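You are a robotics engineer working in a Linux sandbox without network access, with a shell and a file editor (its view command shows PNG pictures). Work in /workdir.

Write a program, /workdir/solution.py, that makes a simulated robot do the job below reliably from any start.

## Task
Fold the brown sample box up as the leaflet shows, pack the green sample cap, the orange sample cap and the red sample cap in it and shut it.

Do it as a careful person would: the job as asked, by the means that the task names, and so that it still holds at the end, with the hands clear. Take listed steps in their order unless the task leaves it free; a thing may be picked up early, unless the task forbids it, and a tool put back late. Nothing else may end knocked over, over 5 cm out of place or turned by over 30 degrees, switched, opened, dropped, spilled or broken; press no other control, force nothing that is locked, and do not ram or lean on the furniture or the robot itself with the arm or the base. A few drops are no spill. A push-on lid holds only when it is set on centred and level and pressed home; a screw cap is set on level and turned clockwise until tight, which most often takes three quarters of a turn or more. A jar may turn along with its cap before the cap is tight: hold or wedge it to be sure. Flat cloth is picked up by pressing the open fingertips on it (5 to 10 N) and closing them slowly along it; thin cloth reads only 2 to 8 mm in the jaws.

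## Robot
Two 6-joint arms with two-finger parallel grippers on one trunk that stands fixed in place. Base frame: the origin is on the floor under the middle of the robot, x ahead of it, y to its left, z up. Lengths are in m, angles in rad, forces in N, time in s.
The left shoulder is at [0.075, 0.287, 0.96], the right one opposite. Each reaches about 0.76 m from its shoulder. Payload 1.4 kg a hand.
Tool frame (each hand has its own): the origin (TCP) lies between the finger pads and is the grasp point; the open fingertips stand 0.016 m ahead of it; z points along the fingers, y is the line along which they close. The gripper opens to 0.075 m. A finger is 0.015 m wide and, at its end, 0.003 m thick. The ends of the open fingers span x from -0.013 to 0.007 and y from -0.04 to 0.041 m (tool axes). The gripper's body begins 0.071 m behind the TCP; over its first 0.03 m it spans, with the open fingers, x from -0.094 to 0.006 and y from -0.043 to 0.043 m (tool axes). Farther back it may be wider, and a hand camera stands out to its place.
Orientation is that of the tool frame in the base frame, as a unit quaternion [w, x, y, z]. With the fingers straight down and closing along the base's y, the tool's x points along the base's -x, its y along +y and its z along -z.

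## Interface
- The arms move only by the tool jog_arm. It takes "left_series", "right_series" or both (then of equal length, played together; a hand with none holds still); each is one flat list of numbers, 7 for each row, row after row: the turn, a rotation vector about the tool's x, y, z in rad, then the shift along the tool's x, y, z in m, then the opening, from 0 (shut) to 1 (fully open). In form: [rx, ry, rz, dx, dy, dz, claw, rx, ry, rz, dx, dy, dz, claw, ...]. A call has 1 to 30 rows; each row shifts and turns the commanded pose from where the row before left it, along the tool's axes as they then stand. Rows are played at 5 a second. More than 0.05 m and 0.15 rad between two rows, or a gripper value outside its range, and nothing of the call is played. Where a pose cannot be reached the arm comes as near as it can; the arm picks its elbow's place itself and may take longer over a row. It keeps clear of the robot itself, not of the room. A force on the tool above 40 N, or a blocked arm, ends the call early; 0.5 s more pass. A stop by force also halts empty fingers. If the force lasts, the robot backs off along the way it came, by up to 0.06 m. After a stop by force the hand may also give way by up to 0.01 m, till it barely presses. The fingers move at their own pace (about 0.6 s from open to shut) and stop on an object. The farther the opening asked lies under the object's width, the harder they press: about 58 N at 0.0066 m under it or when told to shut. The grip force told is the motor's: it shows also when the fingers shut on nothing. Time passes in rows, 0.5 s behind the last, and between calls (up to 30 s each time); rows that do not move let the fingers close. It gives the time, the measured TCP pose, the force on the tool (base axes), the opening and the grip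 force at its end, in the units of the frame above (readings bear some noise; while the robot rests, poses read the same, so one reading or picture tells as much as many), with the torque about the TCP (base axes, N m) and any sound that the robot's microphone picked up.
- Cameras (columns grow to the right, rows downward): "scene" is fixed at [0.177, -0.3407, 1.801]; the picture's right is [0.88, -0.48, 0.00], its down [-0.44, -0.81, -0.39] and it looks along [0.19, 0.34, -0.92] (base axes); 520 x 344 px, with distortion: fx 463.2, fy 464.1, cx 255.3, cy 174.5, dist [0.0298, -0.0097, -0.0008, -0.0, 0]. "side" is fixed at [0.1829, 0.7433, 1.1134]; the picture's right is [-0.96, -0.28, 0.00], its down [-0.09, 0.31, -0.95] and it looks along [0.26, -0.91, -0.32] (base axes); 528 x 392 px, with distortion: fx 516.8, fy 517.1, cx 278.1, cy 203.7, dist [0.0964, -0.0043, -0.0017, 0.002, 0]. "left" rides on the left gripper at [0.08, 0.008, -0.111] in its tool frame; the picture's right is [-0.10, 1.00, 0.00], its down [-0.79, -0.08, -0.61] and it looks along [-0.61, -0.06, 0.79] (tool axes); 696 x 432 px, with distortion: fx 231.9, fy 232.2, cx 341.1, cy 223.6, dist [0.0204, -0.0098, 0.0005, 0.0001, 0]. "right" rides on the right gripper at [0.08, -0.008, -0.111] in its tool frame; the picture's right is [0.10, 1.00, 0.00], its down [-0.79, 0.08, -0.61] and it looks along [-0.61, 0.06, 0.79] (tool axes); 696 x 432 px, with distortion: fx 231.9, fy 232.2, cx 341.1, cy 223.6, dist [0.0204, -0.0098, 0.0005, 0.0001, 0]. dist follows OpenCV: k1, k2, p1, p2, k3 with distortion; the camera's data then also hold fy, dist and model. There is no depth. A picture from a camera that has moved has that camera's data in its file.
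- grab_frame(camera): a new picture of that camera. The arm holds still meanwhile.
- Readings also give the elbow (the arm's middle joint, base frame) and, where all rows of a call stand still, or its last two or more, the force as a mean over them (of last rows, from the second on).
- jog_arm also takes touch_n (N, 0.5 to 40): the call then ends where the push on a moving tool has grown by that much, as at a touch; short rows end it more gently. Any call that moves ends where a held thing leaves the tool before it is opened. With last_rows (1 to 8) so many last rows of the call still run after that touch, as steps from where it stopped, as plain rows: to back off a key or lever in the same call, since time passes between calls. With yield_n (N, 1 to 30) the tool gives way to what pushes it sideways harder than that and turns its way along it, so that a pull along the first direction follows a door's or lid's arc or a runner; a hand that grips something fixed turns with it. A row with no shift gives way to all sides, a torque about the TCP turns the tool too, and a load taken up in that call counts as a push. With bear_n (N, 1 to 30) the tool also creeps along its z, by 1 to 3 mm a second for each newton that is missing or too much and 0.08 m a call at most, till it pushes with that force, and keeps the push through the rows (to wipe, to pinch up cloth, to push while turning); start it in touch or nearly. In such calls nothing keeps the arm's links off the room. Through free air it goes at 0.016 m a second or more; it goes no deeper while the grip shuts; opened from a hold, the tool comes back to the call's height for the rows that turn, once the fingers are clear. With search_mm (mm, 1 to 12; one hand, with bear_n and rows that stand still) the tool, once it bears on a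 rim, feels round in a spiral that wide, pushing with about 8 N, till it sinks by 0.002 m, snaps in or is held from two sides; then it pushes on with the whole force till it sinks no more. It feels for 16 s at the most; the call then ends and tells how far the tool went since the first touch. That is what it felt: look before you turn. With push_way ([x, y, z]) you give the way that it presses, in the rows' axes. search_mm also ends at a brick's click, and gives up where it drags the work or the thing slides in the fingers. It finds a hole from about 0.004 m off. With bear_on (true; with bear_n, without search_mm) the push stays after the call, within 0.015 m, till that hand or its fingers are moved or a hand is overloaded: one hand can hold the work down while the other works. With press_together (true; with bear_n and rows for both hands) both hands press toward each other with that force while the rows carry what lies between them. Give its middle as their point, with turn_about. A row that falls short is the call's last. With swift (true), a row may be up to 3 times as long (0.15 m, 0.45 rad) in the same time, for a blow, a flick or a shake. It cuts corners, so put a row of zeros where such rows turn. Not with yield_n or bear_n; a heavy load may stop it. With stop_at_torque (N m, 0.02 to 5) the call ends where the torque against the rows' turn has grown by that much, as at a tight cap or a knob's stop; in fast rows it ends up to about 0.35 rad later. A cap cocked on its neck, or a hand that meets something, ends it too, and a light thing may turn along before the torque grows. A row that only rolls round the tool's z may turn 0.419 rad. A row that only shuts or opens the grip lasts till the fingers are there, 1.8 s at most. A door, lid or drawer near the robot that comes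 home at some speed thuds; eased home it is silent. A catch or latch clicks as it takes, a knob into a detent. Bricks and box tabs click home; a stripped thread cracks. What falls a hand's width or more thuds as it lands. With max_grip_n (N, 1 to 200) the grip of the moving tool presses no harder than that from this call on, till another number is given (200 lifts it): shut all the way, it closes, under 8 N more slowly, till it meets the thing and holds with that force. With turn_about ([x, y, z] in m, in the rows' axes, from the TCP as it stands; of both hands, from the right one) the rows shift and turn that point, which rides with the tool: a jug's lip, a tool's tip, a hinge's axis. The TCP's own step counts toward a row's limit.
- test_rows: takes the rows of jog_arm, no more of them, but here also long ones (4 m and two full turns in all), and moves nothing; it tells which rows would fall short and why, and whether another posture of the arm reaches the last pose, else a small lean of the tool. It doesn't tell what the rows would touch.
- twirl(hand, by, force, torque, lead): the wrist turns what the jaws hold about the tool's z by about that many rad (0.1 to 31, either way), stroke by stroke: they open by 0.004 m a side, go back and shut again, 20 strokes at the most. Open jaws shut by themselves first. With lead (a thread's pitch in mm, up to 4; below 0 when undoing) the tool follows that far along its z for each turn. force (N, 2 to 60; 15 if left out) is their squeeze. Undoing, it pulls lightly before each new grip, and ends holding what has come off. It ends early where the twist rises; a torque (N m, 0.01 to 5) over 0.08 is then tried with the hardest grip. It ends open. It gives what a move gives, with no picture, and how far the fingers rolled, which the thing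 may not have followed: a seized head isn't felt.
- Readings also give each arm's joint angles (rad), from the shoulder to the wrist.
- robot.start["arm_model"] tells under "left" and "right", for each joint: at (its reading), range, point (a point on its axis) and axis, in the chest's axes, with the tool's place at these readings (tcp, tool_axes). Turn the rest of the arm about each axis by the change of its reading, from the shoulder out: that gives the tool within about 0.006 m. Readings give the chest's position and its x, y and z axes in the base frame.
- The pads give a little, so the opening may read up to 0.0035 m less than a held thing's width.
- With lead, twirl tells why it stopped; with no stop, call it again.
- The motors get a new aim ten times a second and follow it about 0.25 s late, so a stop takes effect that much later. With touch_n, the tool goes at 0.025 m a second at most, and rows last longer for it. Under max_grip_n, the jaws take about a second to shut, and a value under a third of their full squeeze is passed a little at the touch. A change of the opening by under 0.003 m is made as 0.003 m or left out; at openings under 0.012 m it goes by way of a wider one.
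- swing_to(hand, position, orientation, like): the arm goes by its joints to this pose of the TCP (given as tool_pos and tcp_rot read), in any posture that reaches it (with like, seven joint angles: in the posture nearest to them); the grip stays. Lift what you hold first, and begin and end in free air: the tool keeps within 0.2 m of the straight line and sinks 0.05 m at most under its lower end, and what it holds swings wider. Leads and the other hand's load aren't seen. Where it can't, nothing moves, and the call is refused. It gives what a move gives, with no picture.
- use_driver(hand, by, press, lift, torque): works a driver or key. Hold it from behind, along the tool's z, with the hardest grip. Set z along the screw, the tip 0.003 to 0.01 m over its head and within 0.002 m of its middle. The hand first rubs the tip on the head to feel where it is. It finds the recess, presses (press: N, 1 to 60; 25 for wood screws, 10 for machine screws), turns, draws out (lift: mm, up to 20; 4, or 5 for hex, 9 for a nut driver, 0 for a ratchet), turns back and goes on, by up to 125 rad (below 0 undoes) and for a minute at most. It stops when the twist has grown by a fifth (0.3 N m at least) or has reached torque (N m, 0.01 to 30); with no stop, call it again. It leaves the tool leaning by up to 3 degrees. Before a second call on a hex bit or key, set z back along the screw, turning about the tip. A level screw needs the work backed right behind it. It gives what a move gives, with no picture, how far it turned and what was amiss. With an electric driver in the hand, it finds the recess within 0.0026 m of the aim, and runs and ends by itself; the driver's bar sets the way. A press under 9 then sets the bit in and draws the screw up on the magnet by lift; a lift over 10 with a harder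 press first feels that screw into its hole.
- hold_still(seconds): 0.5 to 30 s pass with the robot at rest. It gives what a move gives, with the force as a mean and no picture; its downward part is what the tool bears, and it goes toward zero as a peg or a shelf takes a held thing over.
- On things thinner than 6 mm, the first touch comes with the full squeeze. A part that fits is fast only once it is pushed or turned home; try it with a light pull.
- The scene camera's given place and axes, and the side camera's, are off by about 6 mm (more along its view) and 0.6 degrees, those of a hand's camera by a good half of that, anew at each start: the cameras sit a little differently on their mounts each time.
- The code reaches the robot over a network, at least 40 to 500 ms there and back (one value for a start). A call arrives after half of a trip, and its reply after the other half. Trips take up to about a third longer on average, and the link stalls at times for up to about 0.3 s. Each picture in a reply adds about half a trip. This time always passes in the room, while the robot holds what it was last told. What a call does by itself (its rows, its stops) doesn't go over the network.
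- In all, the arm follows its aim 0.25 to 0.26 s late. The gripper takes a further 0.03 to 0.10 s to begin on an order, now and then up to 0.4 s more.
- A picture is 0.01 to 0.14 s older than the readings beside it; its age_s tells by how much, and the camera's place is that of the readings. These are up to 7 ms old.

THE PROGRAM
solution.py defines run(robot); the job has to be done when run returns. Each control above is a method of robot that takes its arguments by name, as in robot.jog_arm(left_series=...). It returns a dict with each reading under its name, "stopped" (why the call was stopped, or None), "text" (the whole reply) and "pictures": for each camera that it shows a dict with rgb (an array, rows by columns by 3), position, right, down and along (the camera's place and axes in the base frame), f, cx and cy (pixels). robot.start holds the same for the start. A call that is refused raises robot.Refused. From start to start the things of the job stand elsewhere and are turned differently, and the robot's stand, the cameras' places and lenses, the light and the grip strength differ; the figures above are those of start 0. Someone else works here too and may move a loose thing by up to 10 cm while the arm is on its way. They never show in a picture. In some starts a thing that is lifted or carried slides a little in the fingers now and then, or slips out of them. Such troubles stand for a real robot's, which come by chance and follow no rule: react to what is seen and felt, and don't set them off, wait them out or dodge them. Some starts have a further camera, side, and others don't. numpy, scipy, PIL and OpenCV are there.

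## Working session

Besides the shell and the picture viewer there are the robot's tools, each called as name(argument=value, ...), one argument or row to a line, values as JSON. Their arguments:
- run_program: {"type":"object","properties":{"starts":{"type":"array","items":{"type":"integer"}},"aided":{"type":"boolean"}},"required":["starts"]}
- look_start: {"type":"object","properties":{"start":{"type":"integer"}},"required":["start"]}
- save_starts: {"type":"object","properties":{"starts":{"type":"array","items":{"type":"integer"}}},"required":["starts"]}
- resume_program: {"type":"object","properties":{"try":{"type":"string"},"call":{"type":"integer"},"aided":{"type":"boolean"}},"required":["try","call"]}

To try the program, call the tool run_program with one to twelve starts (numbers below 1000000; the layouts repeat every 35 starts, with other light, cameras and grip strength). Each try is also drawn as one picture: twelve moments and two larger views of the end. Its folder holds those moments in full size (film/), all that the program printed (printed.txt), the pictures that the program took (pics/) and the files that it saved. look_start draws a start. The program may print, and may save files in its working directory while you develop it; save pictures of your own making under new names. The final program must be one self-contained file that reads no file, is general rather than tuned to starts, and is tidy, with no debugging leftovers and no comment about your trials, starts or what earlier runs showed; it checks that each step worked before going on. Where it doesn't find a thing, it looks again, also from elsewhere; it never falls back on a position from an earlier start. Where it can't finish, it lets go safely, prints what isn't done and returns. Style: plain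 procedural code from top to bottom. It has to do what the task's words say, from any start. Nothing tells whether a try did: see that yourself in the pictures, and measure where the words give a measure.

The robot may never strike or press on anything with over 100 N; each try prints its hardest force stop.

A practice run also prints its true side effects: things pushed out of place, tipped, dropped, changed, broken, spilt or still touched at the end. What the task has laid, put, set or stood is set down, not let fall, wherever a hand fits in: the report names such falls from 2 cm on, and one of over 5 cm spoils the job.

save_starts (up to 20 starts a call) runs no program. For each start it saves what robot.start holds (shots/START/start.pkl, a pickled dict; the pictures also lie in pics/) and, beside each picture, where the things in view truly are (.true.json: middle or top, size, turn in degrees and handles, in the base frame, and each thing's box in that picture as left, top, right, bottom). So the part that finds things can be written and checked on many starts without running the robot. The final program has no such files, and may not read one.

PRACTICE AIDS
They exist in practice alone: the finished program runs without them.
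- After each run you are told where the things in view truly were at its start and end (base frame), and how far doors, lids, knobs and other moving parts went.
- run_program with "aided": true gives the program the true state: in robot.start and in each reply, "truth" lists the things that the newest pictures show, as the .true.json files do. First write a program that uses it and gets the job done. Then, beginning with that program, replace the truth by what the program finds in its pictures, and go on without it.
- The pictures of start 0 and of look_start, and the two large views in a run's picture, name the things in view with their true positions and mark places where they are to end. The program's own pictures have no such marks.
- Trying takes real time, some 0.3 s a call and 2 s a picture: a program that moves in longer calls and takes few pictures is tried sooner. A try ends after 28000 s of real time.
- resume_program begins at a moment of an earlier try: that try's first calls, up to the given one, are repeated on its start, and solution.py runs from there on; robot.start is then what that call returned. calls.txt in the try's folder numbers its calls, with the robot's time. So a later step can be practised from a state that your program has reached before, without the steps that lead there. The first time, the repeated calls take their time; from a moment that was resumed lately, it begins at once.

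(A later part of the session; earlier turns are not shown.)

```bash
cd /workdir; cat src/d_moves.py src/e_caps.py
```

```text
# ---------------------------------------------------------------- looking at the box

def box_top():
    return max(solid[:, 2].max() for solid in solids(NOW.box))


def measure(views, guesses, loose, turns, reach):
    """Places the box, scans the loose creases (name -> range) from each guess, and refines the best outcome."""
    outcomes = []
    for guess in guesses:
        box = search(views, {**NOW.box, **guess}, turns, reach)[0]
        box = fit(views, box, dict(x=0.01, y=0.01, yaw=3), (0.001, 0.004), (10, 6)).box
        for name in list(loose) * min(2, len(loose)):
            box[name] = scan(views, box, name, *loose[name])
        outcomes.append((coverage(views, box), box))
    spread = {"x": 0.01, "y": 0.01, "yaw": 3, **dict.fromkeys(PANELS, 0.6), **dict.fromkeys(loose, 6)}
    return fit(views, max(outcomes, key=lambda pair: pair[0])[1], spread, (0.0007, 0.003), (6, 4, 3))


def survey(loose=None, guesses=({},)):
    """Looks at the box with both hands and brings NOW.box up to date. Looks again from higher up if it must."""
    for higher in (0, 0.04, 0.08):
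        middle = spot(30, 0)
        x, y = np.clip(middle[0] - 0.05, 0.3, 0.38), np.clip(middle[1], -0.06, 0.06)
        z = max(TABLE + 0.13, box_top() + 0.05) + higher
        ways = {hand: to(np.array([x, y + s * 0.15, z]), facing(0, 8, -s * 8), 0) for hand, s in SIDE.items()}
        for hand in HANDS:
            rise(hand, z - 0.03)
        for hand in HANDS:
            if SIDE[hand] * (ARM[hand].aim["at"][1] - y) < -0.05:
                travel({hand: ways[hand]})
        travel(ways, hold=4, max_grip_n=FULL_GRIP)
        views = [take_view(hand) for hand in HANDS]
        for turns, reach in (((-15, -10, -5, 0, 5, 10, 15), 0.05), (np.arange(-180, 180, 6), 0.25)):
            result = measure(views, guesses, loose or {}, turns, reach)
            if result.hits > 70 and result.share > 0.7:
                NOW.box = result.box
                return
    raise Trouble("the box can't be made out in the pictures")


# ---------------------------------------------------------------- simple moves

def rise(hand, z):
    """Straight up to a height, or as far toward it as the arm reaches."""
    at, turn = ARM[hand].aim["at"], ARM[hand].aim["turn"]
    for height in np.arange(z, at[2] + 0.01, -0.015):
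        if can_reach(hand, np.append(at[:2], height), turn):
            return go(hand, to(np.append(at[:2], height), push=np.zeros(3)), hold=0)


def come(hand, way, alone=True):
    """Brings a hand to a place over the work. Unless the other hand is holding the box, it makes room."""
    parting = {OTHER[hand]: resting(OTHER[hand])} if alone else {}
    travel({hand: way, **parting}, max_grip_n=FULL_GRIP)


def hover(hand, way, over=0.012, high=0.06, tries=2, alone=True):
    """Comes down to just over a waypoint, and settles there."""
    come(hand, dict(way, at=way["at"] + high * UP), alone)
    go(hand, to(way["at"] + over * UP), step=0.015, hold=3)
    settle(hand, tries)


def press(hand, at, turn, force, alone=True):
    """Holds the card down with the closed fingertips."""
    hover(hand, to(at, turn, 0), high=0.075, tries=1, alone=alone)
    go(hand, to(at), to(push=-force * UP), step=0.005, push_step=2.5)


def lift_off(hand, height=0.075):
    go(hand, to(push=np.zeros(3)), to(ARM[hand].aim["at"] + height * UP), push_step=7, hold=0)


def check_card(hand):
    if not 0.9 < gap(hand) < 6:
        raise Trouble(f"the {hand} hand isn't holding the card")


def take(hand, at, turn, opening=30, alone=True):
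    """Grips standing card by its faces."""
    hover(hand, to(at, turn, opening), over=0.03, tries=1, alone=alone)
    go(hand, to(at), step=0.012, hold=2)
    go(hand, to(gap=0), hold=2, max_grip_n=40)
    check_card(hand)


def leave(hand, opening=30, back=0.05):
    aim = ARM[hand].aim
    go(hand, to(gap=opening), to(), to(aim["at"] - back * aim["turn"][:, 2]), hold=0, max_grip_n=FULL_GRIP)


def leaning(yaw, to_u=0.0, to_v=0.0):
    """Tool axes in the box's frame: looking toward yaw, with the fingers tipped toward u and v."""
    return rot(along(np.radians(to_v), -np.radians(to_u), 0)) @ facing(NOW.box["yaw"] + yaw)


def astride(out, pitch, roll):
    """Tool axes with the jaws across a crease whose panel points to out. The tool looks along the crease, away from
    the robot; pitch tips the fingers that way, and roll outward."""
    axis = along(out[1], -out[0], 0)
    return about(axis, roll) @ facing(np.degrees(np.arctan(axis[1] / axis[0])), pitch)


def finger(out, outer, opening, x):
    """The tip of the finger on the outer (1) or inner (-1) side of a crease, when the jaws stand astride it."""
    return fingertip(x, outer * np.sign(astride(out, 0, 0)[:, 1] @ along(*out, 0)) * opening / 2)


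def first_reachable(hand, options, poses):
    """The first option for which the hand reaches all of poses(option) with room to spare."""
    for option in options:
        if all(can_reach(hand, *pose) for pose in poses(option)):
            return option
    raise Trouble(f"the box lies out of the {hand} hand's reach")


def back_off():
    """Lets go and draws both hands out of the work."""
    for hand in HANDS:
        aim_here(hand)
        aim = ARM[hand].aim
        if aim["at"][2] > TABLE + 0.12 and gap(hand) < 0.9:
            continue
        try:
            if 50 < gap(hand) < 62 and aim["gap"] == 0:
                go(hand, to(np.append(aim["at"][:2], max(TABLE + 0.011, aim["at"][2] - 0.06))), step=0.008)
            leave(hand, min(75, gap(hand) + 20), 0.04)
            rise(hand, TABLE + 0.13)
        except Trouble:
            aim_here(hand)


def achieve(what, done, act, tries, loose=None, guesses=({},)):
    """Acts and looks until the box shows what is wanted."""
    for _ in range(tries):
        if done():
            return
        try:
            act()
        except (Trouble, NOW.robot.Refused) as trouble:
            print(f"{what}: {trouble}")
            back_off()
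        survey(loose, guesses)
    if not done():
        raise Trouble(f"couldn't {what}")


# ---------------------------------------------------------------- shifting the box

def lies_at(x, y, yaw, near=0.014, degrees=5):
    return np.hypot(NOW.box["x"] - x, NOW.box["y"] - y) < near and abs(wrap(NOW.box["yaw"] - yaw)) < degrees


# Small panels, in the box's frame: a fingertip on one of them takes the blank along in any direction
DRAG_POINTS = [(u, s * v) for s in (1, -1) for u, v in ((-88, 121), (0, 122), (85, 121), (180, 111))] + [(246, 0), (-134, 0)]


def drag_stroke(goal, pivot):
    """Slides the flat blank under two fingertips: to the pivot, then round it, then to the goal."""
    middle, twist = spot(50, 0, 3), wrap(goal[2] - NOW.box["yaw"])
    end = np.append(goal[:2], middle[2]) + about(UP, goal[2]) @ (0.05, 0, 0)
    if abs(twist) > 30:
        end = np.append(pivot, middle[2])
        twist = 0 if norm(end - middle) > 0.045 else np.clip(twist, -70, 70)

    def track(u, v, share):
        return np.array([middle + (end - middle) * part + about(UP, twist * part) @ (spot(u, v, 3) - middle)
                         for part in np.linspace(0, 1.1 * share, 9)])

    def turn(hand, at):
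        return facing(-SIDE[hand] * 15, np.interp(at[0], (0.22, 0.36, 0.42, 0.56), (-18, -5, 8, 30)), -SIDE[hand] * 14)

    def pulls(hand, places):
        ways = [(b, (b - a) / max(norm(b - a), 1e-4)) for a, b in zip(places, places[1:])]
        return [to(at + 0.003 * way, turn(hand, at), push=4 * way - 9 * UP) for at, way in ways]

    options = []
    for share in (1, 0.7, 0.4):
        tracks = [track(u, v, share) for u, v in DRAG_POINTS]
        tracks = [places for places in tracks if places[:, 0].min() > max(0.24, table_edges()[0] + 0.025)]
        options += [(np.abs(left[:, :2] - (0.38, 0.15)).mean() + np.abs(right[:, :2] - (0.38, -0.15)).mean() - share,
                     share, {"left": left, "right": right})
                    for left in tracks for right in tracks if (left - right)[:, 1].min() > 0.15]
    for _, share, tips in sorted(options, key=lambda option: option[0]):
        if all(can_reach(hand, at + lift * UP, turn(hand, at)) for hand in HANDS for at in tips[hand] for lift in (0, 0.05)):
            break
    else:
        raise Trouble("the blank lies out of reach")
    travel({hand: to(tips[hand][0] + 0.04 * UP, turn(hand, tips[hand][0]), 0) for hand in HANDS})
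    move({hand: [to(tips[hand][0] + 0.01 * UP)] for hand in HANDS}, step=0.015, hold=2)
    move({hand: [to(tips[hand][0]), to(push=-9 * UP)] for hand in HANDS}, step=0.005, push_step=3)
    move({hand: pulls(hand, tips[hand]) for hand in HANDS}, step=0.015)
    move({hand: [to(where(hand)[0], push=np.zeros(3)), to(where(hand)[0] + 0.05 * UP)] for hand in HANDS}, hold=0)
    x, y = (middle + (end - middle) * share - about(UP, twist * share) @ along(0.05, 0, 0))[:2]
    NOW.box.update(x=x, y=y, yaw=NOW.box["yaw"] + twist * share)


def carry_stroke(goal):
    """Slides the box toward the goal by one of its standing sides, as far as one grip allows."""
    start = np.array([NOW.box[key] for key in POSE])
    change = np.array([goal[0] - start[0], goal[1] - start[1], wrap(goal[2] - start[2])])

    def pose(share, side, heading, pitch):
        x, y, yaw = start + change * share
        return np.array([x, y, TABLE + 0.022]) + about(UP, yaw) @ (0, side * 0.102, 0), facing(yaw + heading, pitch)

    sides = [s for name, s in SIDE.items() if abs(NOW.box[name + " side"] - 90) < 15]
    options = [(-10 * share + pitch / 20 - 3 * SIDE[hand] * pose(share / 2, s, 0, 0)[0][1], hand, share, s, heading, pitch)
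               for hand in HANDS for s in sides for heading in (0, 180) for pitch in (0, 12) for share in (1, 0.6, 0.3)]
    for _, hand, share, *grip in sorted(options):
        path = [pose(part, *grip) for part in np.linspace(0, share, 9)]
        if all(can_reach(hand, at + lift * UP, turn) for at, turn in path for lift in (0, 0.06)):
            take(hand, *path[0])
            go(hand, *[to(at + 0.002 * UP, turn) for at, turn in path[1:]], hold=2)
            NOW.box.update(zip(POSE, start + change * share))
            leave(hand)
            return
    raise Trouble("no side of the box can be gripped")


def bring(goal):
    achieve("bring the box into place", lambda: lies_at(*goal), lambda: carry_stroke(goal), 4)


# ---------------------------------------------------------------- creasing

KEPT = 0.585  # the share of a fold that stays when the card is let go


def pinch(hand, crease, out, length):
    """Starts a flat crease: one finger holds the card down behind it, the other catches the edge and rolls it up."""
    at = spot(*(np.array(crease) - (66 - length) * np.array(out)), 3)
    pitch = first_reachable(hand, range(0, 18, 2), lambda p: [(at, astride(out, p, 32), finger(out, -1, 50, 1))])
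    x = 1 if pitch < 8 else 5
    hover(hand, to(at, astride(out, pitch, -4.2), 72, point=finger(out, -1, 75, x)))
    go(hand, to(at), to(push=-16 * UP), step=0.005, push_step=3)
    go(hand, to(gap=40, point=finger(out, -1, 66, x)), hold=2, max_grip_n=10)
    go(hand, to(turn=astride(out, pitch, 32), point=finger(out, -1, 50, x)), turn_step=0.09, hold=0)
    go(hand, to(gap=75, point=finger(out, -1, 75, x)), to(push=np.zeros(3)), to(at + 0.01 * UP),
       to(at + 0.05 * UP, astride(out, pitch, 5)), push_step=10, hold=0, max_grip_n=FULL_GRIP)


def fork(hand, crease, out, length, depth, pitch, alone=True):
    """Slides one finger under a raised panel, to depth from its crease, and closes the other on it."""
    def place(far, z):
        return spot(*(np.array(crease) + far * np.array(out)), z)

    way = to(place(length + 8, 4.5), astride(out, pitch, -62), 30, point=finger(out, 1, 30, 5))
    hover(hand, way, over=0.0025, high=0.055, alone=alone)
    go(hand, to(place(length + 2, 4.5)), to(place(depth, 4.5)), step=0.006, hold=2)
    go(hand, to(point=finger(out, 1, 16, 5)), to(gap=0, point=finger(out, 1, -8, 5)), hold=2, max_grip_n=50)
    use(hand, fingertip(5))
    check_card(hand)


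def fold(hand, crease, out, length, top, slide):
    """Folds a panel over to top degrees and eases it back. The box slides along to keep the arm in reach."""
    def pose(angle, pitch, slid):
        far = 19 * cos(angle) + slid
        return spot(*(np.array(crease) + far * np.array(out)), 3 + 19 * sin(angle)), astride(out, pitch, angle - 90)

    def over(pitch):
        return [pose(angle, pitch, slide * (angle - 28) / (top - 28)) for angle in np.linspace(38, top, 8)]

    pitch = first_reachable(hand, range(8, 36, 2), over)
    fork(hand, crease, out, length, 21, pitch)
    go(hand, *[to(*step) for step in over(pitch)], hold=2)
    wait(8)
    go(hand, *[to(*pose(top * (KEPT + (1 - KEPT) * share), pitch, slide * share)) for share in np.linspace(1, 0, 5)])
    leave(hand)


def start_crease(hand, names, crease, out, length, elsewhere):
    """Pinches until the panel stands far enough off the table for a finger."""
    shifts = iter((0, 0, 1, 0.5, -0.5, 0, 1, -0.5, 0.5, 0))

    def act():
        pinch(hand, np.array(crease) + next(shifts) * np.array(elsewhere), out, length)

    achieve("lift the " + names[0], lambda: sum(NOW.box[name] for name in names) >= 17, act, 10,
            dict.fromkeys(names[:1], (0, 44)))


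def stand_up(hand, name, crease, out, length, top=152, slide=0):
    """Folds a panel to top degrees, so that it springs back to where it is wanted."""
    def act():
        start_crease(hand, [name], crease, out, length, 20 * np.abs(out[::-1]))
        fold(hand, crease, out, length, top, slide)
        NOW.box[name] = top * KEPT

    ears = {child: (-30, 20) for child, panel in PANELS.items() if panel[0] == name}
    achieve("fold the " + name, lambda: NOW.box[name] > top * KEPT - 12, act, 3, {name: (0, 110), **ears})

# ---------------------------------------------------------------- handling the caps

# x, y, z in the tool frame and radius: the open fingertips, the gripper's body, the wrist and the camera
HAND_BALLS = np.array([(-5, -39, 6, 8), (-5, 39, 6, 8), (-70, -25, -90, 24), (-70, 25, -90, 24), (-15, -25, -90, 24),
                       (-15, 25, -90, 24), (-44, 0, -166, 42), (88, 0, -111, 34)]) / 1000
GRIP_HEIGHT = TABLE + 0.009


def distances(marked):
    """For each cell of GRID, how far it is to the nearest marked one."""
    return distance_transform_edt(marked == 0) * CELL if marked.any() else np.ones(marked.shape)


def footprint(pieces):
    return paint(GRID.shape[:2], [cell(piece) for piece in pieces])


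def table_edges():
    """The x of the table's near edge, the x where the free table ends ahead, and the y of its right edge."""
    far = 0.4 + min(room((0.4, y), (1, 0)) for y in (-0.1, 0, 0.1))
    return 0.4 - room((0.4, 0), (-1, 0)), far, -room((0.4, 0), (0, -1))


def obstacles(colour):
    """What stands around a cap, as name -> (top, distance map)."""
    near, _, right = table_edges()
    x, y = np.moveaxis(GRID, -1, 0)
    tops = [(solid[:, 2].max() - TABLE, solid) for solid in solids(NOW.box)]
    caps = [np.linalg.norm(GRID - place, axis=-1) - CAP_RADIUS for other, place in NOW.caps.items() if other != colour]
    return {"leaflets": (TABLE + 0.27, distances(~NOW.free & (x > near + 0.08) & (y > right + 0.05))),
            "trunk": (TRUNK[2], distances((x < TRUNK[0]) & (np.abs(y) < TRUNK[1]))),
            "walls": (TABLE + 0.046, distances(footprint([solid for top, solid in tops if top > 0.012]))),
            "lid": (box_top(), distances(footprint([solid for top, solid in tops if top > 0.055]))),
            "caps": (TABLE + CAP_HEIGHT, np.min(caps + [np.ones(x.shape)], axis=0))}


def crowding(around, path):
    """A cost that grows as the hand, along a path, comes within 2 cm of what stands around."""
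    balls = np.array([at + (HAND_BALLS[:, :3] - fingertip()) @ turn.T for at, turn in path])
    gaps = [np.maximum(sample(far, cell(balls)), balls[..., 2] - top) - HAND_BALLS[:, 3] for top, far in around.values()]
    return (np.maximum(0, 1 - np.array(gaps) / 0.02) ** 2).sum()


def plan_carry(colour, goal, end_yaw=None):
    """The hand and the path that carry a cap low and level to its goal with the most room."""
    start, around = NOW.caps[colour], obstacles(colour)
    elbowed = np.array([min(start[0], goal[0]), max(tuple(start), tuple(goal))[1]])
    options = []
    for detour, corner in enumerate(((start + goal) / 2, elbowed)):
        track = np.vstack([np.linspace(start, corner, 9), np.linspace(corner, goal, 9)[1:]])
        lifts = np.interp(sample(around["walls"][1], cell(track)), (0.055, 0.085), (0.054, 0.034))
        places = np.column_stack([np.vstack([start, track, goal]), GRIP_HEIGHT + np.r_[0, lifts, 0.002]])
        for pitch in (0, 10, 20, 30):
            for yaw in range(-90, 91, 15):
                yaws = np.interp(range(len(places)), (3, 15), (yaw, yaw if end_yaw is None else end_yaw))
                path = [(at, facing(heading, pitch)) for at, heading in zip(places, yaws)]
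                options.append((crowding(around, path) + 0.1 * detour + pitch / 100 + abs(yaw) / 1000, path))
    for _, path in sorted(options, key=lambda option: option[0]):
        for hand in HANDS[::1 if start[1] + goal[1] > 0 else -1]:
            if all(can_reach(hand, *step) for step in [(at + 0.08 * UP, turn) for at, turn in (path[0], path[-1])] + path):
                return hand, path
    raise Trouble(f"the {colour} cap is out of reach")


def locate(colour):
    """Looks for a cap from several places over the table."""
    for x, y in ((0.29, 0.29), (0.36, 0.12), (0.22, 0.42)):
        for hand in HANDS:
            rise(hand, box_top() + 0.04)
        z = max(TABLE + 0.17, box_top() + 0.05)
        travel({hand: to(np.array([x, y * SIDE[hand], z]), facing(0), 75) for hand in HANDS}, hold=3)
        place = find_cap([take_view(camera) for camera in ("scene", *HANDS)], colour)
        if place is not None:
            NOW.caps[colour] = place
            return
    raise Trouble(f"the {colour} cap isn't to be seen")


def check_cap(hand):
    if not 50 < gap(hand) < 62:
        raise Trouble(f"the {hand} hand isn't holding the cap")


def carry_cap(colour, goal, end_yaw):
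    hand, path = plan_carry(colour, goal, end_yaw)
    at, turn = path[0]
    come(hand, to(at + 0.08 * UP, turn, 75))
    go(hand, to(at + 0.07 * UP), hold=4)
    seen = find_cap([take_view(hand)], colour)
    if seen is None or norm(seen - at[:2]) > 0.025:
        raise Trouble("it isn't where it was")
    at = np.append(seen, at[2])
    go(hand, to(at + 0.026 * UP), step=0.015, hold=2)
    settle(hand, tries=1)
    go(hand, to(at), step=0.008, hold=2)
    if where(hand)[0][2] > at[2] + 0.006:
        raise Trouble("the fingers don't get down beside it")
    go(hand, to(gap=0), hold=3, max_grip_n=15)
    check_cap(hand)
    go(hand, to(np.append(seen, path[1][0][2])), *[to(*step) for step in path[2:-1]], hold=2)
    check_cap(hand)
    settle(hand, tries=1)
    go(hand, to(path[-1][0]), step=0.008, hold=2)
    check_cap(hand)
    if where(hand)[0][2] > GRIP_HEIGHT + 0.009:
        raise Trouble("it doesn't get down to its place")
    NOW.caps[colour] = where(hand)[0][:2]
    go(hand, to(gap=66), to(), to(path[-1][0] + 0.04 * UP), to(path[-1][0] + 0.08 * UP), hold=0, max_grip_n=FULL_GRIP)


def move_cap(colour, goal, end_yaw=None):
    """Sets a cap down at a goal; finds it anew if it has been moved or has slipped."""
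    for _ in range(6):
        try:
            return carry_cap(colour, goal, end_yaw)
        except (Trouble, NOW.robot.Refused) as trouble:
            print(f"{colour} cap: {trouble}")
            back_off()
        locate(colour)
    raise Trouble(f"couldn't move the {colour} cap")


def working_area(route):
    """The distance of each cell from where the box, and the hands lying low beside it, will pass."""
    pieces = []
    poses = [[NOW.box[key] for key in POSE]] + [NOW.places[name] for name in route]
    for a, b in zip(poses, poses[1:]):
        for share in np.linspace(0, 1, 12):
            pose = np.add(a, share * np.array([b[0] - a[0], b[1] - a[1], wrap(b[2] - a[2])]))
            pieces += solids({**NOW.box, **dict(zip(POSE, pose))})
    for name, (x, y, yaw) in zip(route, poses[1:]):
        pieces += [flat([x, y]) + flat(zone) / 1000 @ about(UP, yaw).T for zone in LOW_ZONES.get(name, [])]
    return distances(footprint(pieces))


def reach_map(hand):
    return np.linalg.norm(GRID - shoulder(hand)[:2], axis=-1)


def best_place(colour, worth):
    """The cell of most worth among those where a cap stands safely and can be taken up again."""
    around, reach = obstacles(colour), np.minimum(*map(reach_map, HANDS))
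    fits = ((distances(~NOW.free) > 0.045) & (around["caps"][1] > 0.055) & (around["walls"][1] > 0.05)
            & (reach > 0.17) & (reach < 0.56) & (around["trunk"][1] > 0.075))
    worth = worth + 0.2 * np.minimum(around["leaflets"][1], 0.13)
    return GRID.reshape(-1, 2)[np.where(fits, worth, -np.inf).argmax()]


def clear_way(route):
    """Parks the caps away from where the box will be worked on."""
    leeway = np.minimum(working_area(route), 0.07)
    for colour in CAPS * 2:
        place = NOW.caps[colour]
        reach = reach_map("left" if place[1] > 0 else "right")
        goal = best_place(colour, leeway - 0.02 * np.linalg.norm(GRID - place, axis=-1) - 0.1 * np.maximum(reach, 0.42)
                          - (GRID[..., 1] * place[1] < 0))
        present, better = sample(leeway, cell(np.array([place, goal])))
        if present < min(0.045, better - 0.012):
            move_cap(colour, goal)
```

```bash
cd /workdir; cat src/f_steps.py src/z_run.py src/dbg.py; cat exp/f3.py
```

```text
# ---------------------------------------------------------------- the steps

FRONTWARD, LIDWARD = (-1, 0), (1, 0)
# Where a hand lies low on the table beside the box, for each of the box's working places
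LOW_ZONES = {"left side": [rectangle(-70, 130, -270, 0), rectangle(-155, 262, -200, 0)],
             "right side": [rectangle(-70, 130, 0, 270), rectangle(-155, 262, 0, 200)],
             "left wing": [rectangle(75, 275, -255, 0)], "right wing": [rectangle(75, 275, 0, 255)],
             "front": [rectangle(-285, 0, -80, 110)], "lid": [rectangle(0, 390, -100, 110)]}
ROUTE = ("right side", "left side", "right side", "front", "left wing", "right wing", "lid")
SLOTS = ((-11, 59), (24, 0), (-11, -59))


def set_up():
    """Calibrates, finds the table and the caps, and chooses where the box is to lie for each step."""
    views = calibrate()
    map_table(views[1:])
    for colour in CAPS:
        NOW.caps[colour] = find_cap(views, colour)
        if NOW.caps[colour] is None:
            locate(colour)
    near, far, right = table_edges()
    left = min(room((x, 0), (0, 1)) for x in (0.36, 0.4, 0.44, 0.48))
    y = np.clip(right + 0.35, -0.05, 0.06)
    NOW.places = {"pivot": (np.clip(min(near + 0.15, far - 0.255), 0.33, 0.43), y / 2),
                  "front": (np.clip(near + 0.19, 0.34, 0.42), y, 98),
                  "lid": (max(0.345, near + 0.13), min(y, 0), 98)}
    for hand, s in SIDE.items():
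        shift = np.clip(0.325 - left, 0, 0.03) if hand == "left" else 0
        NOW.places[hand + " side"] = np.clip(far - 0.2, 0.395, 0.41), -s * 0.035 - shift, 180 - s * 14
        NOW.places[hand + " wing"] = np.clip(far - 0.135, 0.44, 0.46) - shift, -s * 0.07 - shift, 180 - s * 30


def fold_sides():
    """The blank is turned lid toward the robot, so that each hand has the other-named side next to it."""
    clear_way(ROUTE)
    for hand in HANDS[::-1]:
        goal = NOW.places[hand + " side"]
        if hand == "right":
            achieve("turn the blank round", lambda: lies_at(*goal), lambda: drag_stroke(goal, NOW.places["pivot"]), 14)
        bring(goal)
        out = (0, -SIDE[hand])
        stand_up(hand, OTHER[hand] + " side", (20, out[1] * 101.5), out, 41, slide=70)


def fold_ear(hand, name):
    """Grips an ear from above and twists it in, its tip lifted over the slots, while the other hand holds the base."""
    side, end = SIDE[OTHER[hand]], PANELS[name][2][0]
    hinge = np.array([end * 63.2, side * (101.5 + 22.5 * cos(NOW.box[OTHER[hand] + " side"]))])

    def pose(angle, pitch):
        way, lift = np.array([end * cos(angle), -side * sin(angle)]), min(angle, 90) / 30
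        heading = NOW.box["yaw"] + np.degrees(np.arctan2(way[1], way[0]))
        return spot(*hinge + 33 * way, 23 + lift), facing(heading, pitch + lift)

    def arc(option):
        return [pose(angle, option[1]) for angle in np.linspace(option[0], 147, 10)]

    options = [(start, pitch) for start in np.arange(max(0, NOW.box[name]), 120, 3) for pitch in (0, 3, 6, 9)]
    start, pitch = first_reachable(hand, sorted(options, key=sum), arc)
    press(OTHER[hand], spot(0, -side * 54, 3), leaning(180, -5, side * 27), 9)
    take(hand, pose((start + NOW.box[name]) / 2, pitch)[0], pose(start, pitch)[1], 40, alone=False)
    go(hand, *[to(*step) for step in arc((start, pitch))[1:]], turn_step=0.14, hold=2)
    wait(8)
    go(hand, *[to(*pose(angle, pitch)) for angle in np.linspace(147, 87, 4)], turn_step=0.14)
    leave(hand)
    lift_off(OTHER[hand])
    NOW.box[name] = 87


def fold_ears():
    for hand in HANDS[::-1]:
        for name in (OTHER[hand] + " front ear", OTHER[hand] + " back ear"):
            bring(NOW.places[OTHER[hand] + " side"])
            achieve("fold the " + name, lambda: NOW.box[name] > 70, lambda: fold_ear(hand, name), 3, {name: (-30, 100)})


def on_front(front, top, far, off=0.0, v=0.0):
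    """A place on the straight inner wall: far from its crease, and off its outer face."""
    angle = front + top
    return spot(-66.7 - 41 * cos(front) - (6.8 + far) * cos(angle) - off * sin(angle), v,
                1.5 + 41 * sin(front) + (6.8 + far) * sin(angle) - off * cos(angle))


def hold_for_front():
    press("left", spot(25, -25, 3), leaning(-110, -38, -8), 16)


def raise_front():
    """Takes the inner wall and lifts the whole front by it, pulling inward so that the base crease takes the bend."""
    def way(front, force):
        top = 20 - front / 10
        return to(on_front(front, top, 15, v=12), astride(FRONTWARD, 18, front + top - 90),
                  push=force * along(sin(front), 0, cos(front)))

    start_crease("right", ["top", "inner"], (-111, 10), FRONTWARD, 43.5, (0, 20))
    hold_for_front()
    fork("right", (-66.7, 12), FRONTWARD, 88, 66, 18, alone=False)
    go("right", *[way(front, 3.5) for front in np.linspace(12, 93, 8)], hold=2)
    wait(6)
    go("right", *[way(front, 0) for front in np.linspace(90, 55, 4)])
    leave("right", back=0.045)
    lift_off("left")
    NOW.box.update(front=52, top=16)


def roll_front():
    """One finger rolls the inner wall over and down; the jaws squeeze both walls together and press the tabs home."""
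    def way(at, lean, opening, push=None):
        return to(at, astride(FRONTWARD, 12, -lean), opening, push, finger(FRONTWARD, -1, opening + 3, 5))

    def over(front, top, lean, opening, force, off=3):
        return way(on_front(front, top, 27, off), lean, opening, force * along(sin(front + top), 0, cos(front + top)))

    def inside(z, opening, lean=0):
        return way(spot(opening - 66.7, 0, z), lean, opening)

    hold_for_front()
    front, top = NOW.box["front"], NOW.box["top"] + NOW.box["inner"]
    if top < 70:
        first = over(front, top, 50, 45, 0, off=14)
        come("right", dict(first, at=first["at"] + along(-0.02, 0, 0.04)), alone=False)
        go("right", first, hold=2)
        go("right", over(front + 3, top + 4, 50, 45, 0), over(72, top + 6, 48, 45, 1.5), over(90, top + 9, 45, 45, 3),
           over(90, 60, 38, 45, 4.5), over(90, 75, 30, 42, 5), over(90, 90, 22, 40, 4), step=0.01, hold=0)
    else:
        hover("right", way(spot(-70, 0, 52), 35, 43), over=0, alone=False)
        go("right", way(spot(-50, 0, 54), 30, 43, along(2, 0, 0)), way(spot(-31, 0, 48), 24, 41, along(2, 0, -1)), step=0.01)
    servo({"right": [inside(36, 35, 12), inside(28, 33, 4), inside(21, 31), inside(16, 29), inside(15, 27)]}, 14, step=0.008)
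    go("right", *[inside(14, opening) for opening in (23, 19, 15, 10)], step=0.008)
    go("right", to(gap=0))
    go("right", to(), max_grip_n=12)
    for force in (12, 20, 26, 32):
        go("right", to(push=-force * UP), push_step=3, hold=2)
        if "click" in NOW.sounds:
            break
    go("right", to(push=np.zeros(3)), hold=0)
    leave("right", 35, 0.06)
    press("right", spot(-62, 0, 45), astride(FRONTWARD, 12, 0), 22, alone=False)
    lift_off("right")
    lift_off("left")


def fold_front():
    clear_way(ROUTE[3:])
    bring(NOW.places["front"])
    achieve("raise the front wall", lambda: NOW.box["front"] > 35, raise_front, 3, {"front": (0, 90), "top": (0, 60)})
    achieve("roll the front wall over and lock it", lambda: NOW.box["front"] > 82, roll_front, 5,
            {"front": (30, 94), "top": (0, 92)},
            ({}, dict(front=89, top=88, inner=92), dict(front=52, top=54, inner=63)))


def fold_wings():
    """The wings and the flap are creased while the lid still lies on the table, which bears it."""
    for hand in HANDS:
        bring(NOW.places[hand + " wing"])
        out = (0, -SIDE[hand])
        stand_up(hand, OTHER[hand] + " wing", (170, out[1] * 97), out, 32.5, slide=45)
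    bring(NOW.places["lid"])
    stand_up("left", "flap", (230.5, -5), LIDWARD, 32, top=100)


def on_lid(back, lid, far, off=0.0, v=0.0):
    """A place on the lid: far from its crease, and off its inner face."""
    angle = back + lid
    return spot(66.6 + 41 * cos(back) + far * cos(angle) - off * sin(angle), v,
                1.5 + 41 * sin(back) + far * sin(angle) + off * cos(angle))


def lift_lid():
    """Lifts the lid off the table by the near wing, close to the back wall so that its crease takes the bend."""
    def way(back):
        return to(on_lid(back, 0, 45, 13, 97), facing(NOW.box["yaw"] + 180, 42 - 0.86 * back))

    press("right", spot(8, -35, 3), leaning(-90, 33), 15)
    take("left", way(0)["at"], way(0)["turn"], alone=False)
    servo({"left": [way(back) for back in np.linspace(12, 50, 4)]}, 6)
    wait(6)
    go("left", *[dict(way(back), push=np.zeros(3)) for back in (40, 30, 20)])
    leave("left")
    lift_off("right")
    NOW.box["back"] = 22


def behind_lid(back, lid, opening=0, force=None):
    """A left fingertip against the lid's outside."""
    angle = back + lid
    lean = np.interp(angle, (30, 90, 138, 147, 153), (62, 48, 45, 39, 35))
    push = None if force is None else force * along(-sin(angle), 0, cos(angle))
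    return to(on_lid(back, lid, np.interp(angle, (20, 75), (90, 66)), -1.5), astride(LIDWARD, max(2, 10 - angle / 11), -lean),
              opening, push, finger(LIDWARD, -1, opening + 3, 4))


def behind_back(back, lean):
    """The open left jaws, one fingertip against the back wall's outside and the other over the lid."""
    return to(on_lid(back, 0, -11, -3), astride(LIDWARD, 2, -lean), 72, point=finger(LIDWARD, 1, 75, 4))


def get_behind(first):
    """The right hand holds the front wall down, and the left one comes in from behind the box."""
    press("right", spot(-62.5, 0, 44), leaning(-90, 35, -10), 15)
    go("right", to(push=along(2.5, 0, -15)))
    come("left", dict(first, at=first["at"] + along(0.06, 0, 0.08)), alone=False)
    go("left", to(first["at"] + along(0.05, 0, 0.007)), first, step=0.015)


def push_lid_upright():
    back, lid = NOW.box["back"], NOW.box["lid"]
    get_behind(behind_lid(back - 14, lid))
    go("left", *[behind_lid(angle, max(lid, 0), force=1) for angle in np.linspace(back, 90, 6)], step=0.015)


def draw_back(hand, u):
    aim = ARM[hand].aim
    go(hand, to(aim["at"] + along(u / 1000, 0, 0.02), push=np.zeros(3)), hold=0)


def raise_lid():
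    if NOW.box["back"] + NOW.box["lid"] < 15:
        return lift_lid()
    push_lid_upright()
    go("left", behind_lid(90, 4, force=1.5))
    wait(8)
    go("left", *[behind_lid(angle, 0, force=0) for angle in (80, 65, 50, 35)], step=0.015)
    draw_back("left", 70)
    lift_off("right")
    NOW.box["back"] = 52


def fold_back():
    """Caps on the lid's side are first brought round to the front, while the way over the box is still open."""
    ahead = (GRID - spot(0, 0)[:2]) @ along(1, 0, 0)[:2]
    for colour in CAPS:
        if in_box(flat(NOW.caps[colour]))[0] > 30:
            move_cap(colour, best_place(colour, -np.maximum(*map(reach_map, HANDS)) - (ahead > -0.03)))
    survey()
    achieve("raise the back wall", lambda: NOW.box["back"] > 40, raise_lid, 5, {"back": (0, 90), "lid": (-10, 50)})


def is_packed(view, colour, slot):
    seen = GRID[from_above(view, cap_colours(view)[colour], CAP_HEIGHT) > 0.5]
    places = np.array([in_box(flat(place))[:2] for place in seen]).reshape(-1, 2)
    return (np.linalg.norm(places - slot, axis=1) < 34).sum() > 120


def pack():
    """The farther off a cap stands, the more the fingers lean to take it, and the farther off is its slot."""
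    loose = sorted(CAPS, key=lambda colour: norm(NOW.caps[colour] - shoulder("right")[:2]))
    slots = dict(zip(loose, SLOTS))
    for _ in range(3):
        for colour in loose:
            move_cap(colour, spot(*slots[colour])[:2], wrap(NOW.box["yaw"] - 90))
            survey()
        travel({"right": to(spot(0, -10, 110), facing(NOW.box["yaw"] - 90, 12), 75), "left": resting("left")}, hold=4)
        view = take_view("right")
        loose = [colour for colour in CAPS if not is_packed(view, colour, slots[colour])]
        if not loose:
            return
        for colour in loose:
            locate(colour)
    raise Trouble("the caps don't all lie in the box")


def lower_lid():
    """Stands the back wall up and bends the lid over it. A lid bent before mustn't meet the ears on the way."""
    if NOW.box["lid"] < 25:
        push_lid_upright()
        lid = max(NOW.box["lid"], 2)
        go("left", behind_lid(90, lid, 72, 1.5), hold=3)
        servo({"left": [behind_lid(90, angle, 72) for angle in np.linspace(lid, 57, 5)[1:]]}, 4.5, step=0.012)
    else:
        get_behind(behind_back(NOW.box["back"] - 8, 62))
        servo({"left": [behind_back(back, lean) for back, lean in ((60, 62), (70, 62), (80, 58), (88, 50), (90, 42))]},
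              8, step=0.012)
    servo({"left": [behind_back(90, 35)] * 2}, 6, step=0.012)


def over_corner(u, z, lean):
    """The right jaws astride the lid's front corner: the steered fingertip on the flap, the other on the lid."""
    return to(spot(u, 0, z), astride(FRONTWARD, 12, -lean), 38, point=finger(FRONTWARD, 1, 38, 5))


def tuck_flap():
    """Bends the flap in and leads it down behind the front wall, while the left hand keeps the box from sliding."""
    go("left", to(push=-4 * UP))
    go("right", to(push=np.zeros(3)), to(spot(-80, 0, 62)), to(spot(-115, 0, 80)), to(spot(-110, 0, 125)), hold=0)
    go("right", over_corner(-68, 122, -2))
    for deeper in (0, 3, 6, 9):
        go("right", dict(over_corner(-66, 100, -2), push=np.zeros(3)), hold=3)
        settle("right", tries=1)
        path = [over_corner(u + deeper * (i > 1), z, lean) for i, (u, z, lean) in enumerate(
            ((-64, 90, 1), (-63, 79, 9.5), (-60, 70, 15), (-55, 63, 18), (-55, 62, 19), (-55, 54, 23), (-56, 44, 28)))]
        servo({"left": [to()] * len(path), "right": path}, 10, step=0.006)
        go("right", to(), hold=2)
        if in_box(where("right")[0])[2] < 49.5:
            return
        go("right", dict(over_corner(-64, 80, 9), push=np.zeros(3)), hold=0)
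    raise Trouble("the flap doesn't get past the front wall")


def close_lid():
    lower_lid()
    tuck_flap()
    go("right", dict(over_corner(-62, 60, -2), push=-3 * UP), dict(over_corner(-63, 44.5, -4), push=-9 * UP), step=0.006, hold=2)
    wait(8)
    draw_back("left", 20)
    lift_off("left")
    lift_off("right")


def shut():
    bring(NOW.places["lid"])
    achieve("shut the lid", lambda: NOW.box["back"] > 80 and NOW.box["back"] + NOW.box["lid"] > 173, close_lid, 5,
            {"back": (30, 94), "lid": (-10, 100)}, ({}, dict(back=88, lid=94, flap=84), dict(back=55, lid=55, flap=57)))


STEPS = (("finding the things", set_up), ("the sides", fold_sides), ("the ears", fold_ears),
         ("the front wall", fold_front), ("the wings and the flap", fold_wings), ("the back wall", fold_back),
         ("packing the caps", pack), ("shutting the lid", shut))


def begin(robot):
    NOW.robot, NOW.reply = robot, robot.start
    for hand, arm in ARM.items():
        arm.error, arm.friction = np.zeros(17), np.array([JOINT_FRICTION, JOINT_FRICTION])
        arm.aim = dict(gap=gap(hand), point=fingertip())
        rebase(hand)
        aim_here(hand)


def run(robot):
    begin(robot)
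    for done, (_, step) in enumerate(STEPS):
        try:
            step()
        except (Trouble, robot.Refused) as trouble:
            print(f"Stopped: {trouble}. Not done: {', '.join(name for name, _ in STEPS[done:])}.")
            back_off()
            return
    rest(*HANDS)
    print("The box is folded, packed and shut.")

# ======================= development hooks (never in the final file)
import sys, pickle, time, traceback, copy, os
np.set_printoptions(precision=4, suppress=True, linewidth=250)
OUT=open('out.txt','w')
def P(*a): print(*a,file=OUT,flush=True)
NAMES={'left side':'left side','right side':'right side','left front ear':'left front ear','right front ear':'right front ear','left back ear':'left back ear','right back ear':'right back ear','front wall':'front','wall top':'top','inner wall':'inner','back wall':'back','lid':'lid','lid flap':'flap','left lid wing':'left wing','right lid wing':'right wing'}
SH={'left side':'LS','right side':'RS','left front ear':'LFE','right front ear':'RFE','left back ear':'LBE','right back ear':'RBE','front':'FW','top':'WT','inner':'IW','back':'BW','lid':'lid','flap':'LF','left wing':'LW','right wing':'RW'}
PIV={'front wall':(-66.7,0),'back wall':(66.6,0),'left side':(0,101.5),'right side':(0,-101.5)}
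DB=SimpleNamespace(truth={},calls=0,n=0,t0=time.time(),off=np.zeros(3),last='',save=True,base='')
def truth_of(T):
    A=[];Bb=[];d={}
    for t in T:
        n=t['name'][17:]
        if t['name']=='brown sample box': A.append((0,0));Bb.append(t['centre'][:2]); d['z']=t['centre'][2]*1e3-741; d['tilt']=t['tilt']
        if n in PIV: A.append(PIV[n]);Bb.append(t['pivot'][:2])
        if n in NAMES and 'now' in t: d[NAMES[n]]=t['now']
    if len(A)>1:
        A=np.array(A)/1e3;Bb=np.array(Bb); a=A-A.mean(0);b=Bb-Bb.mean(0)
        y=np.degrees(np.arctan2((a[:,0]*b[:,1]-a[:,1]*b[:,0]).sum(),(a*b).sum())); c=Bb.mean(0)-about(UP,y)[:2,:2]@A.mean(0); d.update(x=c[0],y=c[1],yaw=y)
    caps=[t['centre'] for t in T if t['name']=='sample cap']
    if caps: d['caps']=caps
    return d
class Spy:
    def __init__(s,r): s.r=r; s.start=r.start; s.Refused=r.Refused
    def __getattr__(s,k):
        f=getattr(s.r,k)
        def g(**kw):
            r=f(**kw); DB.calls+=1; DB.prev=dict(DB.truth); DB.truth.update(truth_of(r.get('truth',[])))
            extra=[l for l in r['text'].split('\n') if l.strip() and not l.startswith(('left_','right_','t:','chest','left joints','right joints','stops so far'))]
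            if (extra or r['stopped']) and k!='grab_frame': P('  !!',r['t'],[e[:200] for e in extra])
            return r
        return g
def angles(d,ref=None,tol=1.5): return ' '.join(f'{SH[n]}{d[n]:.0f}' for n in SH if n in d and abs(d[n]-(ref or {}).get(n,0))>tol)
def caller():
    f=sys._getframe(2)
    while f.f_code.co_name in ('play','move','go','travel','servo','settle','_play','<lambda>'): f=f.f_back
    return f'{f.f_code.co_name}:{f.f_lineno-f.f_code.co_firstlineno}'
def true_in_box():
    T=DB.truth
    if not NOW.box or 'x' not in T: return ''
    p=in_box(np.array([T['x']+DB.off[0],T['y']+DB.off[1],0])); return f" box[{p[0]:.0f} {p[1]:.0f} {wrap(T['yaw']+DB.off[2]-NOW.box['yaw']):.1f}]"+(f" z{T['z']:.0f} tilt{T['tilt']}" if T.get('tilt') or T.get('z',0)>1.5 else '')
_play=play
def play(targets,**kw):
    try: _play(targets,**kw)
    finally:
        s=f"{caller():16s} t{NOW.reply['t']:.0f}"; v=lambda a: '['+' '.join(f'{x:.0f}' for x in a)+']'
        for h in targets:
            p=where(h)[0]; F=np.array(NOW.reply.get(h+'_mean force',NOW.reply[h+'_force']))
            if NOW.box: s+=f" {h[0]}{v(in_box(p))} e{v(in_box(p)-in_box(ARM[h].aim['at']))} w{gap(h):.0f} F{v(about(UP,-NOW.box['yaw'])@F)}"
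        P(s,angles(DB.truth,NOW.box)+true_in_box())
_take_view=take_view
def take_view(c):
    v=_take_view(c); DB.n+=1; v.n=DB.n
    if DB.save:
        os.makedirs('views',exist_ok=True)
        pickle.dump(dict({k:x for k,x in vars(v).items() if k not in('logs','warmth','card','light')},truth=dict(DB.truth),box=copy.deepcopy(NOW.box),t=NOW.reply['t'],off=DB.off),open(f'views/{DB.n:03d}.pkl','wb'))
    return v
_sight_blank=sight_blank
def sight_blank(view,box):
    ok=_sight_blank(view,box); P('sight',view.camera,ok,np.round((view.seen[0]-view.pose[0])*1e3,1),np.round(np.degrees(rotvec(view.seen[1]@view.pose[1].T)),2),np.round(view.apexes.ravel(),1)); return ok
_fit_arms=fit_arms
def fit_arms(views,box):
    t=time.time(); r=_fit_arms(views,box); T=DB.truth
    if 'x' in T: DB.off=np.array([NOW.box['x']-T['x'],NOW.box['y']-T['y'],wrap(NOW.box['yaw']-T['yaw'])])
    P('fit_arms',len(views),round(r,2),'off',np.round(DB.off*[1e3,1e3,1],1),f'{time.time()-t:.1f}s')
    if len(views)>9:
        for h in HANDS: e=ARM[h].error; P('  ',h,np.round(np.degrees(e[:6]),1),np.round(e[6:9]*1e3,1),np.round(np.degrees(e[9:11]),1),np.round(e[11:14]*1e3,1),np.round(np.degrees(e[14:]),2))
        tr=rot(np.radians(NOW.box['yaw']-box['yaw'])*UP); E=[]
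        for v in views:
            p=flat([NOW.box['x'],NOW.box['y']])+tr@(v.seen[0]-flat([box['x'],box['y']])); w=rotvec(tr@v.seen[1]@v.pose[1].T); tcp=true_pose(v.camera,v.q,ARM[v.camera].error)[0]
            E.append(np.r_[(p-v.pose[0]+np.cross(w,tcp-p))*1e3,np.degrees(w)])
        P('   rms at tcp',np.round(np.sqrt(np.mean(np.square(E),0)),2),'max',np.round(np.abs(E).max(0),2))
    return r
def dump(tag):
    os.makedirs('states',exist_ok=True)
    pickle.dump(dict(now={k:v for k,v in vars(NOW).items() if k not in('robot','reply')},arm={h:vars(a) for h,a in ARM.items()},truth=DB.truth,off=DB.off,calls=DB.calls,n=DB.n),open(f'states/{DB.calls:04d}.pkl','wb'))
    P(f'## state {DB.calls} t{NOW.reply["t"]:.0f} real{time.time()-DB.t0:.0f} {tag}')
def diffs(box):
    T=DB.truth
    return ' '.join(f'{SH[n]}{box[n]:.0f}'+(f'({T[n]:.0f})' if n in T and abs(T[n]-box[n])>2.5 else '') for n in SH if abs(box[n])>2.5 or abs(T.get(n,0))>2.5)
_measure=measure
def measure(views,*a):
    t=time.time(); r=_measure(views,*a); P(f'  measure v{views[0].n} hits{r.hits} share{r.share:.2f} {time.time()-t:.1f}s',diffs(r.box)); return r
_survey=survey
def survey(*a,**k):
    _survey(*a,**k); b=NOW.box; P(f"SURVEY {b['x']:.3f} {b['y']:.3f} {b['yaw']%360:.1f}",diffs(b)+true_in_box()); dump('survey')
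_find_cap=find_cap
def find_cap(views,colour):
    r=_find_cap(views,colour); C=np.array(DB.truth.get('caps',[[0,0,0]]))[:,:2]+DB.off[:2]
    P('  cap',colour,len(views),r,'' if r is None else np.round((r-C[np.argmin(np.linalg.norm(C-r,axis=1))])*1e3,1)); return r
_move_cap=move_cap
def move_cap(colour,goal,*a):
    P('MOVE CAP',colour,NOW.caps[colour],'->',goal); _move_cap(colour,goal,*a); dump('cap')
_print=print
def print(*a,**k):
    _print(*a,**k)
    if 'file' not in k: P('PRINT',*a)
def wrap_step(name,step):
    def f():
        dump('step '+name); step()
        if step is set_up: P('places',{k:np.round(v,3).tolist() for k,v in NOW.places.items()},'edges',np.round(table_edges(),3),'caps',NOW.caps)
    return name,f
ALL=STEPS; STEPS=tuple(wrap_step(*s) for s in STEPS); _run=run
def resume(robot,run_no):
    """loads the state saved at this call"""
    import glob
    folder=glob.glob(f'/workdir/runs/{run_no}*')[0]; S=pickle.load(open(folder+f'/states/{RESUME_CALL:04d}.pkl','rb'))
    NOW.robot,NOW.reply=Spy(robot),robot.start; vars(NOW).update(S['now'])
    for h in HANDS: vars(ARM[h]).update(S['arm'][h])
    DB.truth,DB.off,DB.calls,DB.n=S['truth'],S['off'],S['calls'],S['n']; DB.truth.update(truth_of(robot.start.get('truth',[])))
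def guarded(f):
    try: f()
    except Exception: P(traceback.format_exc()); _print(traceback.format_exc()[-600:])
    dump('end')
def run(robot):
    DB.truth=truth_of(robot.start.get('truth',[])); guarded(lambda:_run(Spy(robot)))

RESUME_CALL=703
def pinch_new(hand, crease, out, length, force=20, inward=4, slow=False):
    def way(opening, height, reach=None):
        far = np.sqrt(length ** 2 - height ** 2) - np.sqrt((reach or opening) ** 2 - height ** 2) - 1.5
        roll = np.degrees(np.arcsin((height - 5) / opening))
        return to(spot(*(np.array(crease) + far * np.array(out)), 3), astride(out, pitch, roll), opening, point=finger(out, -1, opening + 3, x))
    at = spot(*(np.array(crease) - (68 - length) * np.array(out)), 3)
    pitch = first_reachable(hand, range(0, 18, 2), lambda p: [(at, astride(out, p, 32), finger(out, -1, 50, 1))])
    x = 1 if pitch < 8 else 5
    hover(hand, way(74, 0, 66.5))
    go(hand, to(at), to(push=-force * UP), step=0.005, push_step=3)
    push = -force * UP - inward * along(*out, 0)
    go(hand, way(70, 0, 66.5), dict(way(66, 0), push=push), way(63, 0), way(60, 0),
       *[way(w, h) for w, h in ((57, 6), (54, 12), (51, 19), (48, 26))], turn_step=0.075 if slow else 0.148, hold=1)
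    P('   top grip',round(NOW.reply[hand+'_gripper_force']),'w',round(gap(hand)))
    go(hand, to(gap=75, point=finger(out, -1, 75, x)), to(push=np.zeros(3)), to(ARM[hand].aim['at'] + 0.01 * UP),
       to(at + 0.05 * UP, astride(out, pitch, 5)), push_step=10, hold=0)
VAR=[dict(),dict(slow=True),dict(force=16,inward=0)]
def trial(k,hand,name,crease,out,length):
    for i in range(2):
        P('TRIAL',name,hand,'var',k%3,i)
        try: pinch_new(hand,crease,out,length,**VAR[k%3])
        except (Trouble,NOW.robot.Refused) as e: P('trouble',e); back_off(); survey({name:(0,44)}); return
        survey({name:(0,44)}); P('RESULT',name,hand,'var',k%3,i,round(DB.truth.get(name,-99)))
        if DB.truth.get(name,0)>11: return
def probe():
    rng=np.random.default_rng(int(abs(NOW.box['x'])*1e7)); res=[]; rest(*HANDS)
    while len(res)<260:
        h=HANDS[len(res)%2]; s=SIDE[h]; R=facing(s*rng.uniform(-120,100),rng.uniform(-15,30),rng.uniform(-20,20))
        p=np.array([rng.uniform(0.17,0.29),s*rng.uniform(-0.08,0.55),rng.uniform(0.76,0.88)])
        try: q=inverse(h,p,R); q1=inverse(h,p+[0.1,0,0.04],R)
        except Trouble: continue
        if min((np.array([q,q1])-JOINT_LOW).min(),(JOINT_HIGH-np.array([q,q1])).min())<0.06: continue
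        p0,Ra=ARM[h].command; rows=[]
        for pp in (p+[0.1,0,0.04],p):
            rows+=[*rotvec(Ra.T@R),*(Ra.T@(pp-p0)),1.0]; p0,Ra=pp,R
        try: res.append((h,q,NOW.robot.r.test_rows(**{h+'_series':[float(x) for x in rows]})['text']))
        except NOW.robot.Refused as e: res.append((h,q,'refused '+str(e)))
    pickle.dump((res,{h:ARM[h].error for h in HANDS}),open('probe.pkl','wb'))
def quick():
    set_up(); k=int(NOW.caps['red'][0]*1e4); clear_way(("front","left side"))
    for goal,items in ((NOW.places['front'],(('right','top',(-111,10),FRONTWARD,43.5),('left','flap',(230.5,-5),LIDWARD,32))),
                       (NOW.places['left wing'],(('left','right wing',(170,-97),(0,-1),32.5),)),
                       (NOW.places['left side'],(('left','right side',(20,-101.5),(0,-1),41),('right','left side',(20,101.5),(0,1),41)))):
        try: achieve('drag',lambda:lies_at(*goal,0.025,8),lambda:drag_stroke(goal,NOW.places['pivot']),6)
        except Trouble as e: P('trouble',e); continue
        for it in items: k+=1; trial(k,*it)
    probe()
def run(robot):
    if robot.start['t']>100: resume(robot,'061_start12'); guarded(lambda:(close_lid(),survey({"back": (30, 94), "lid": (-10, 100)}, ({}, dict(back=88, lid=94, flap=84), dict(back=55, lid=55, flap=57)))))
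    else: begin(Spy(robot)); DB.truth=truth_of(robot.start.get('truth',[])); guarded(quick)
```

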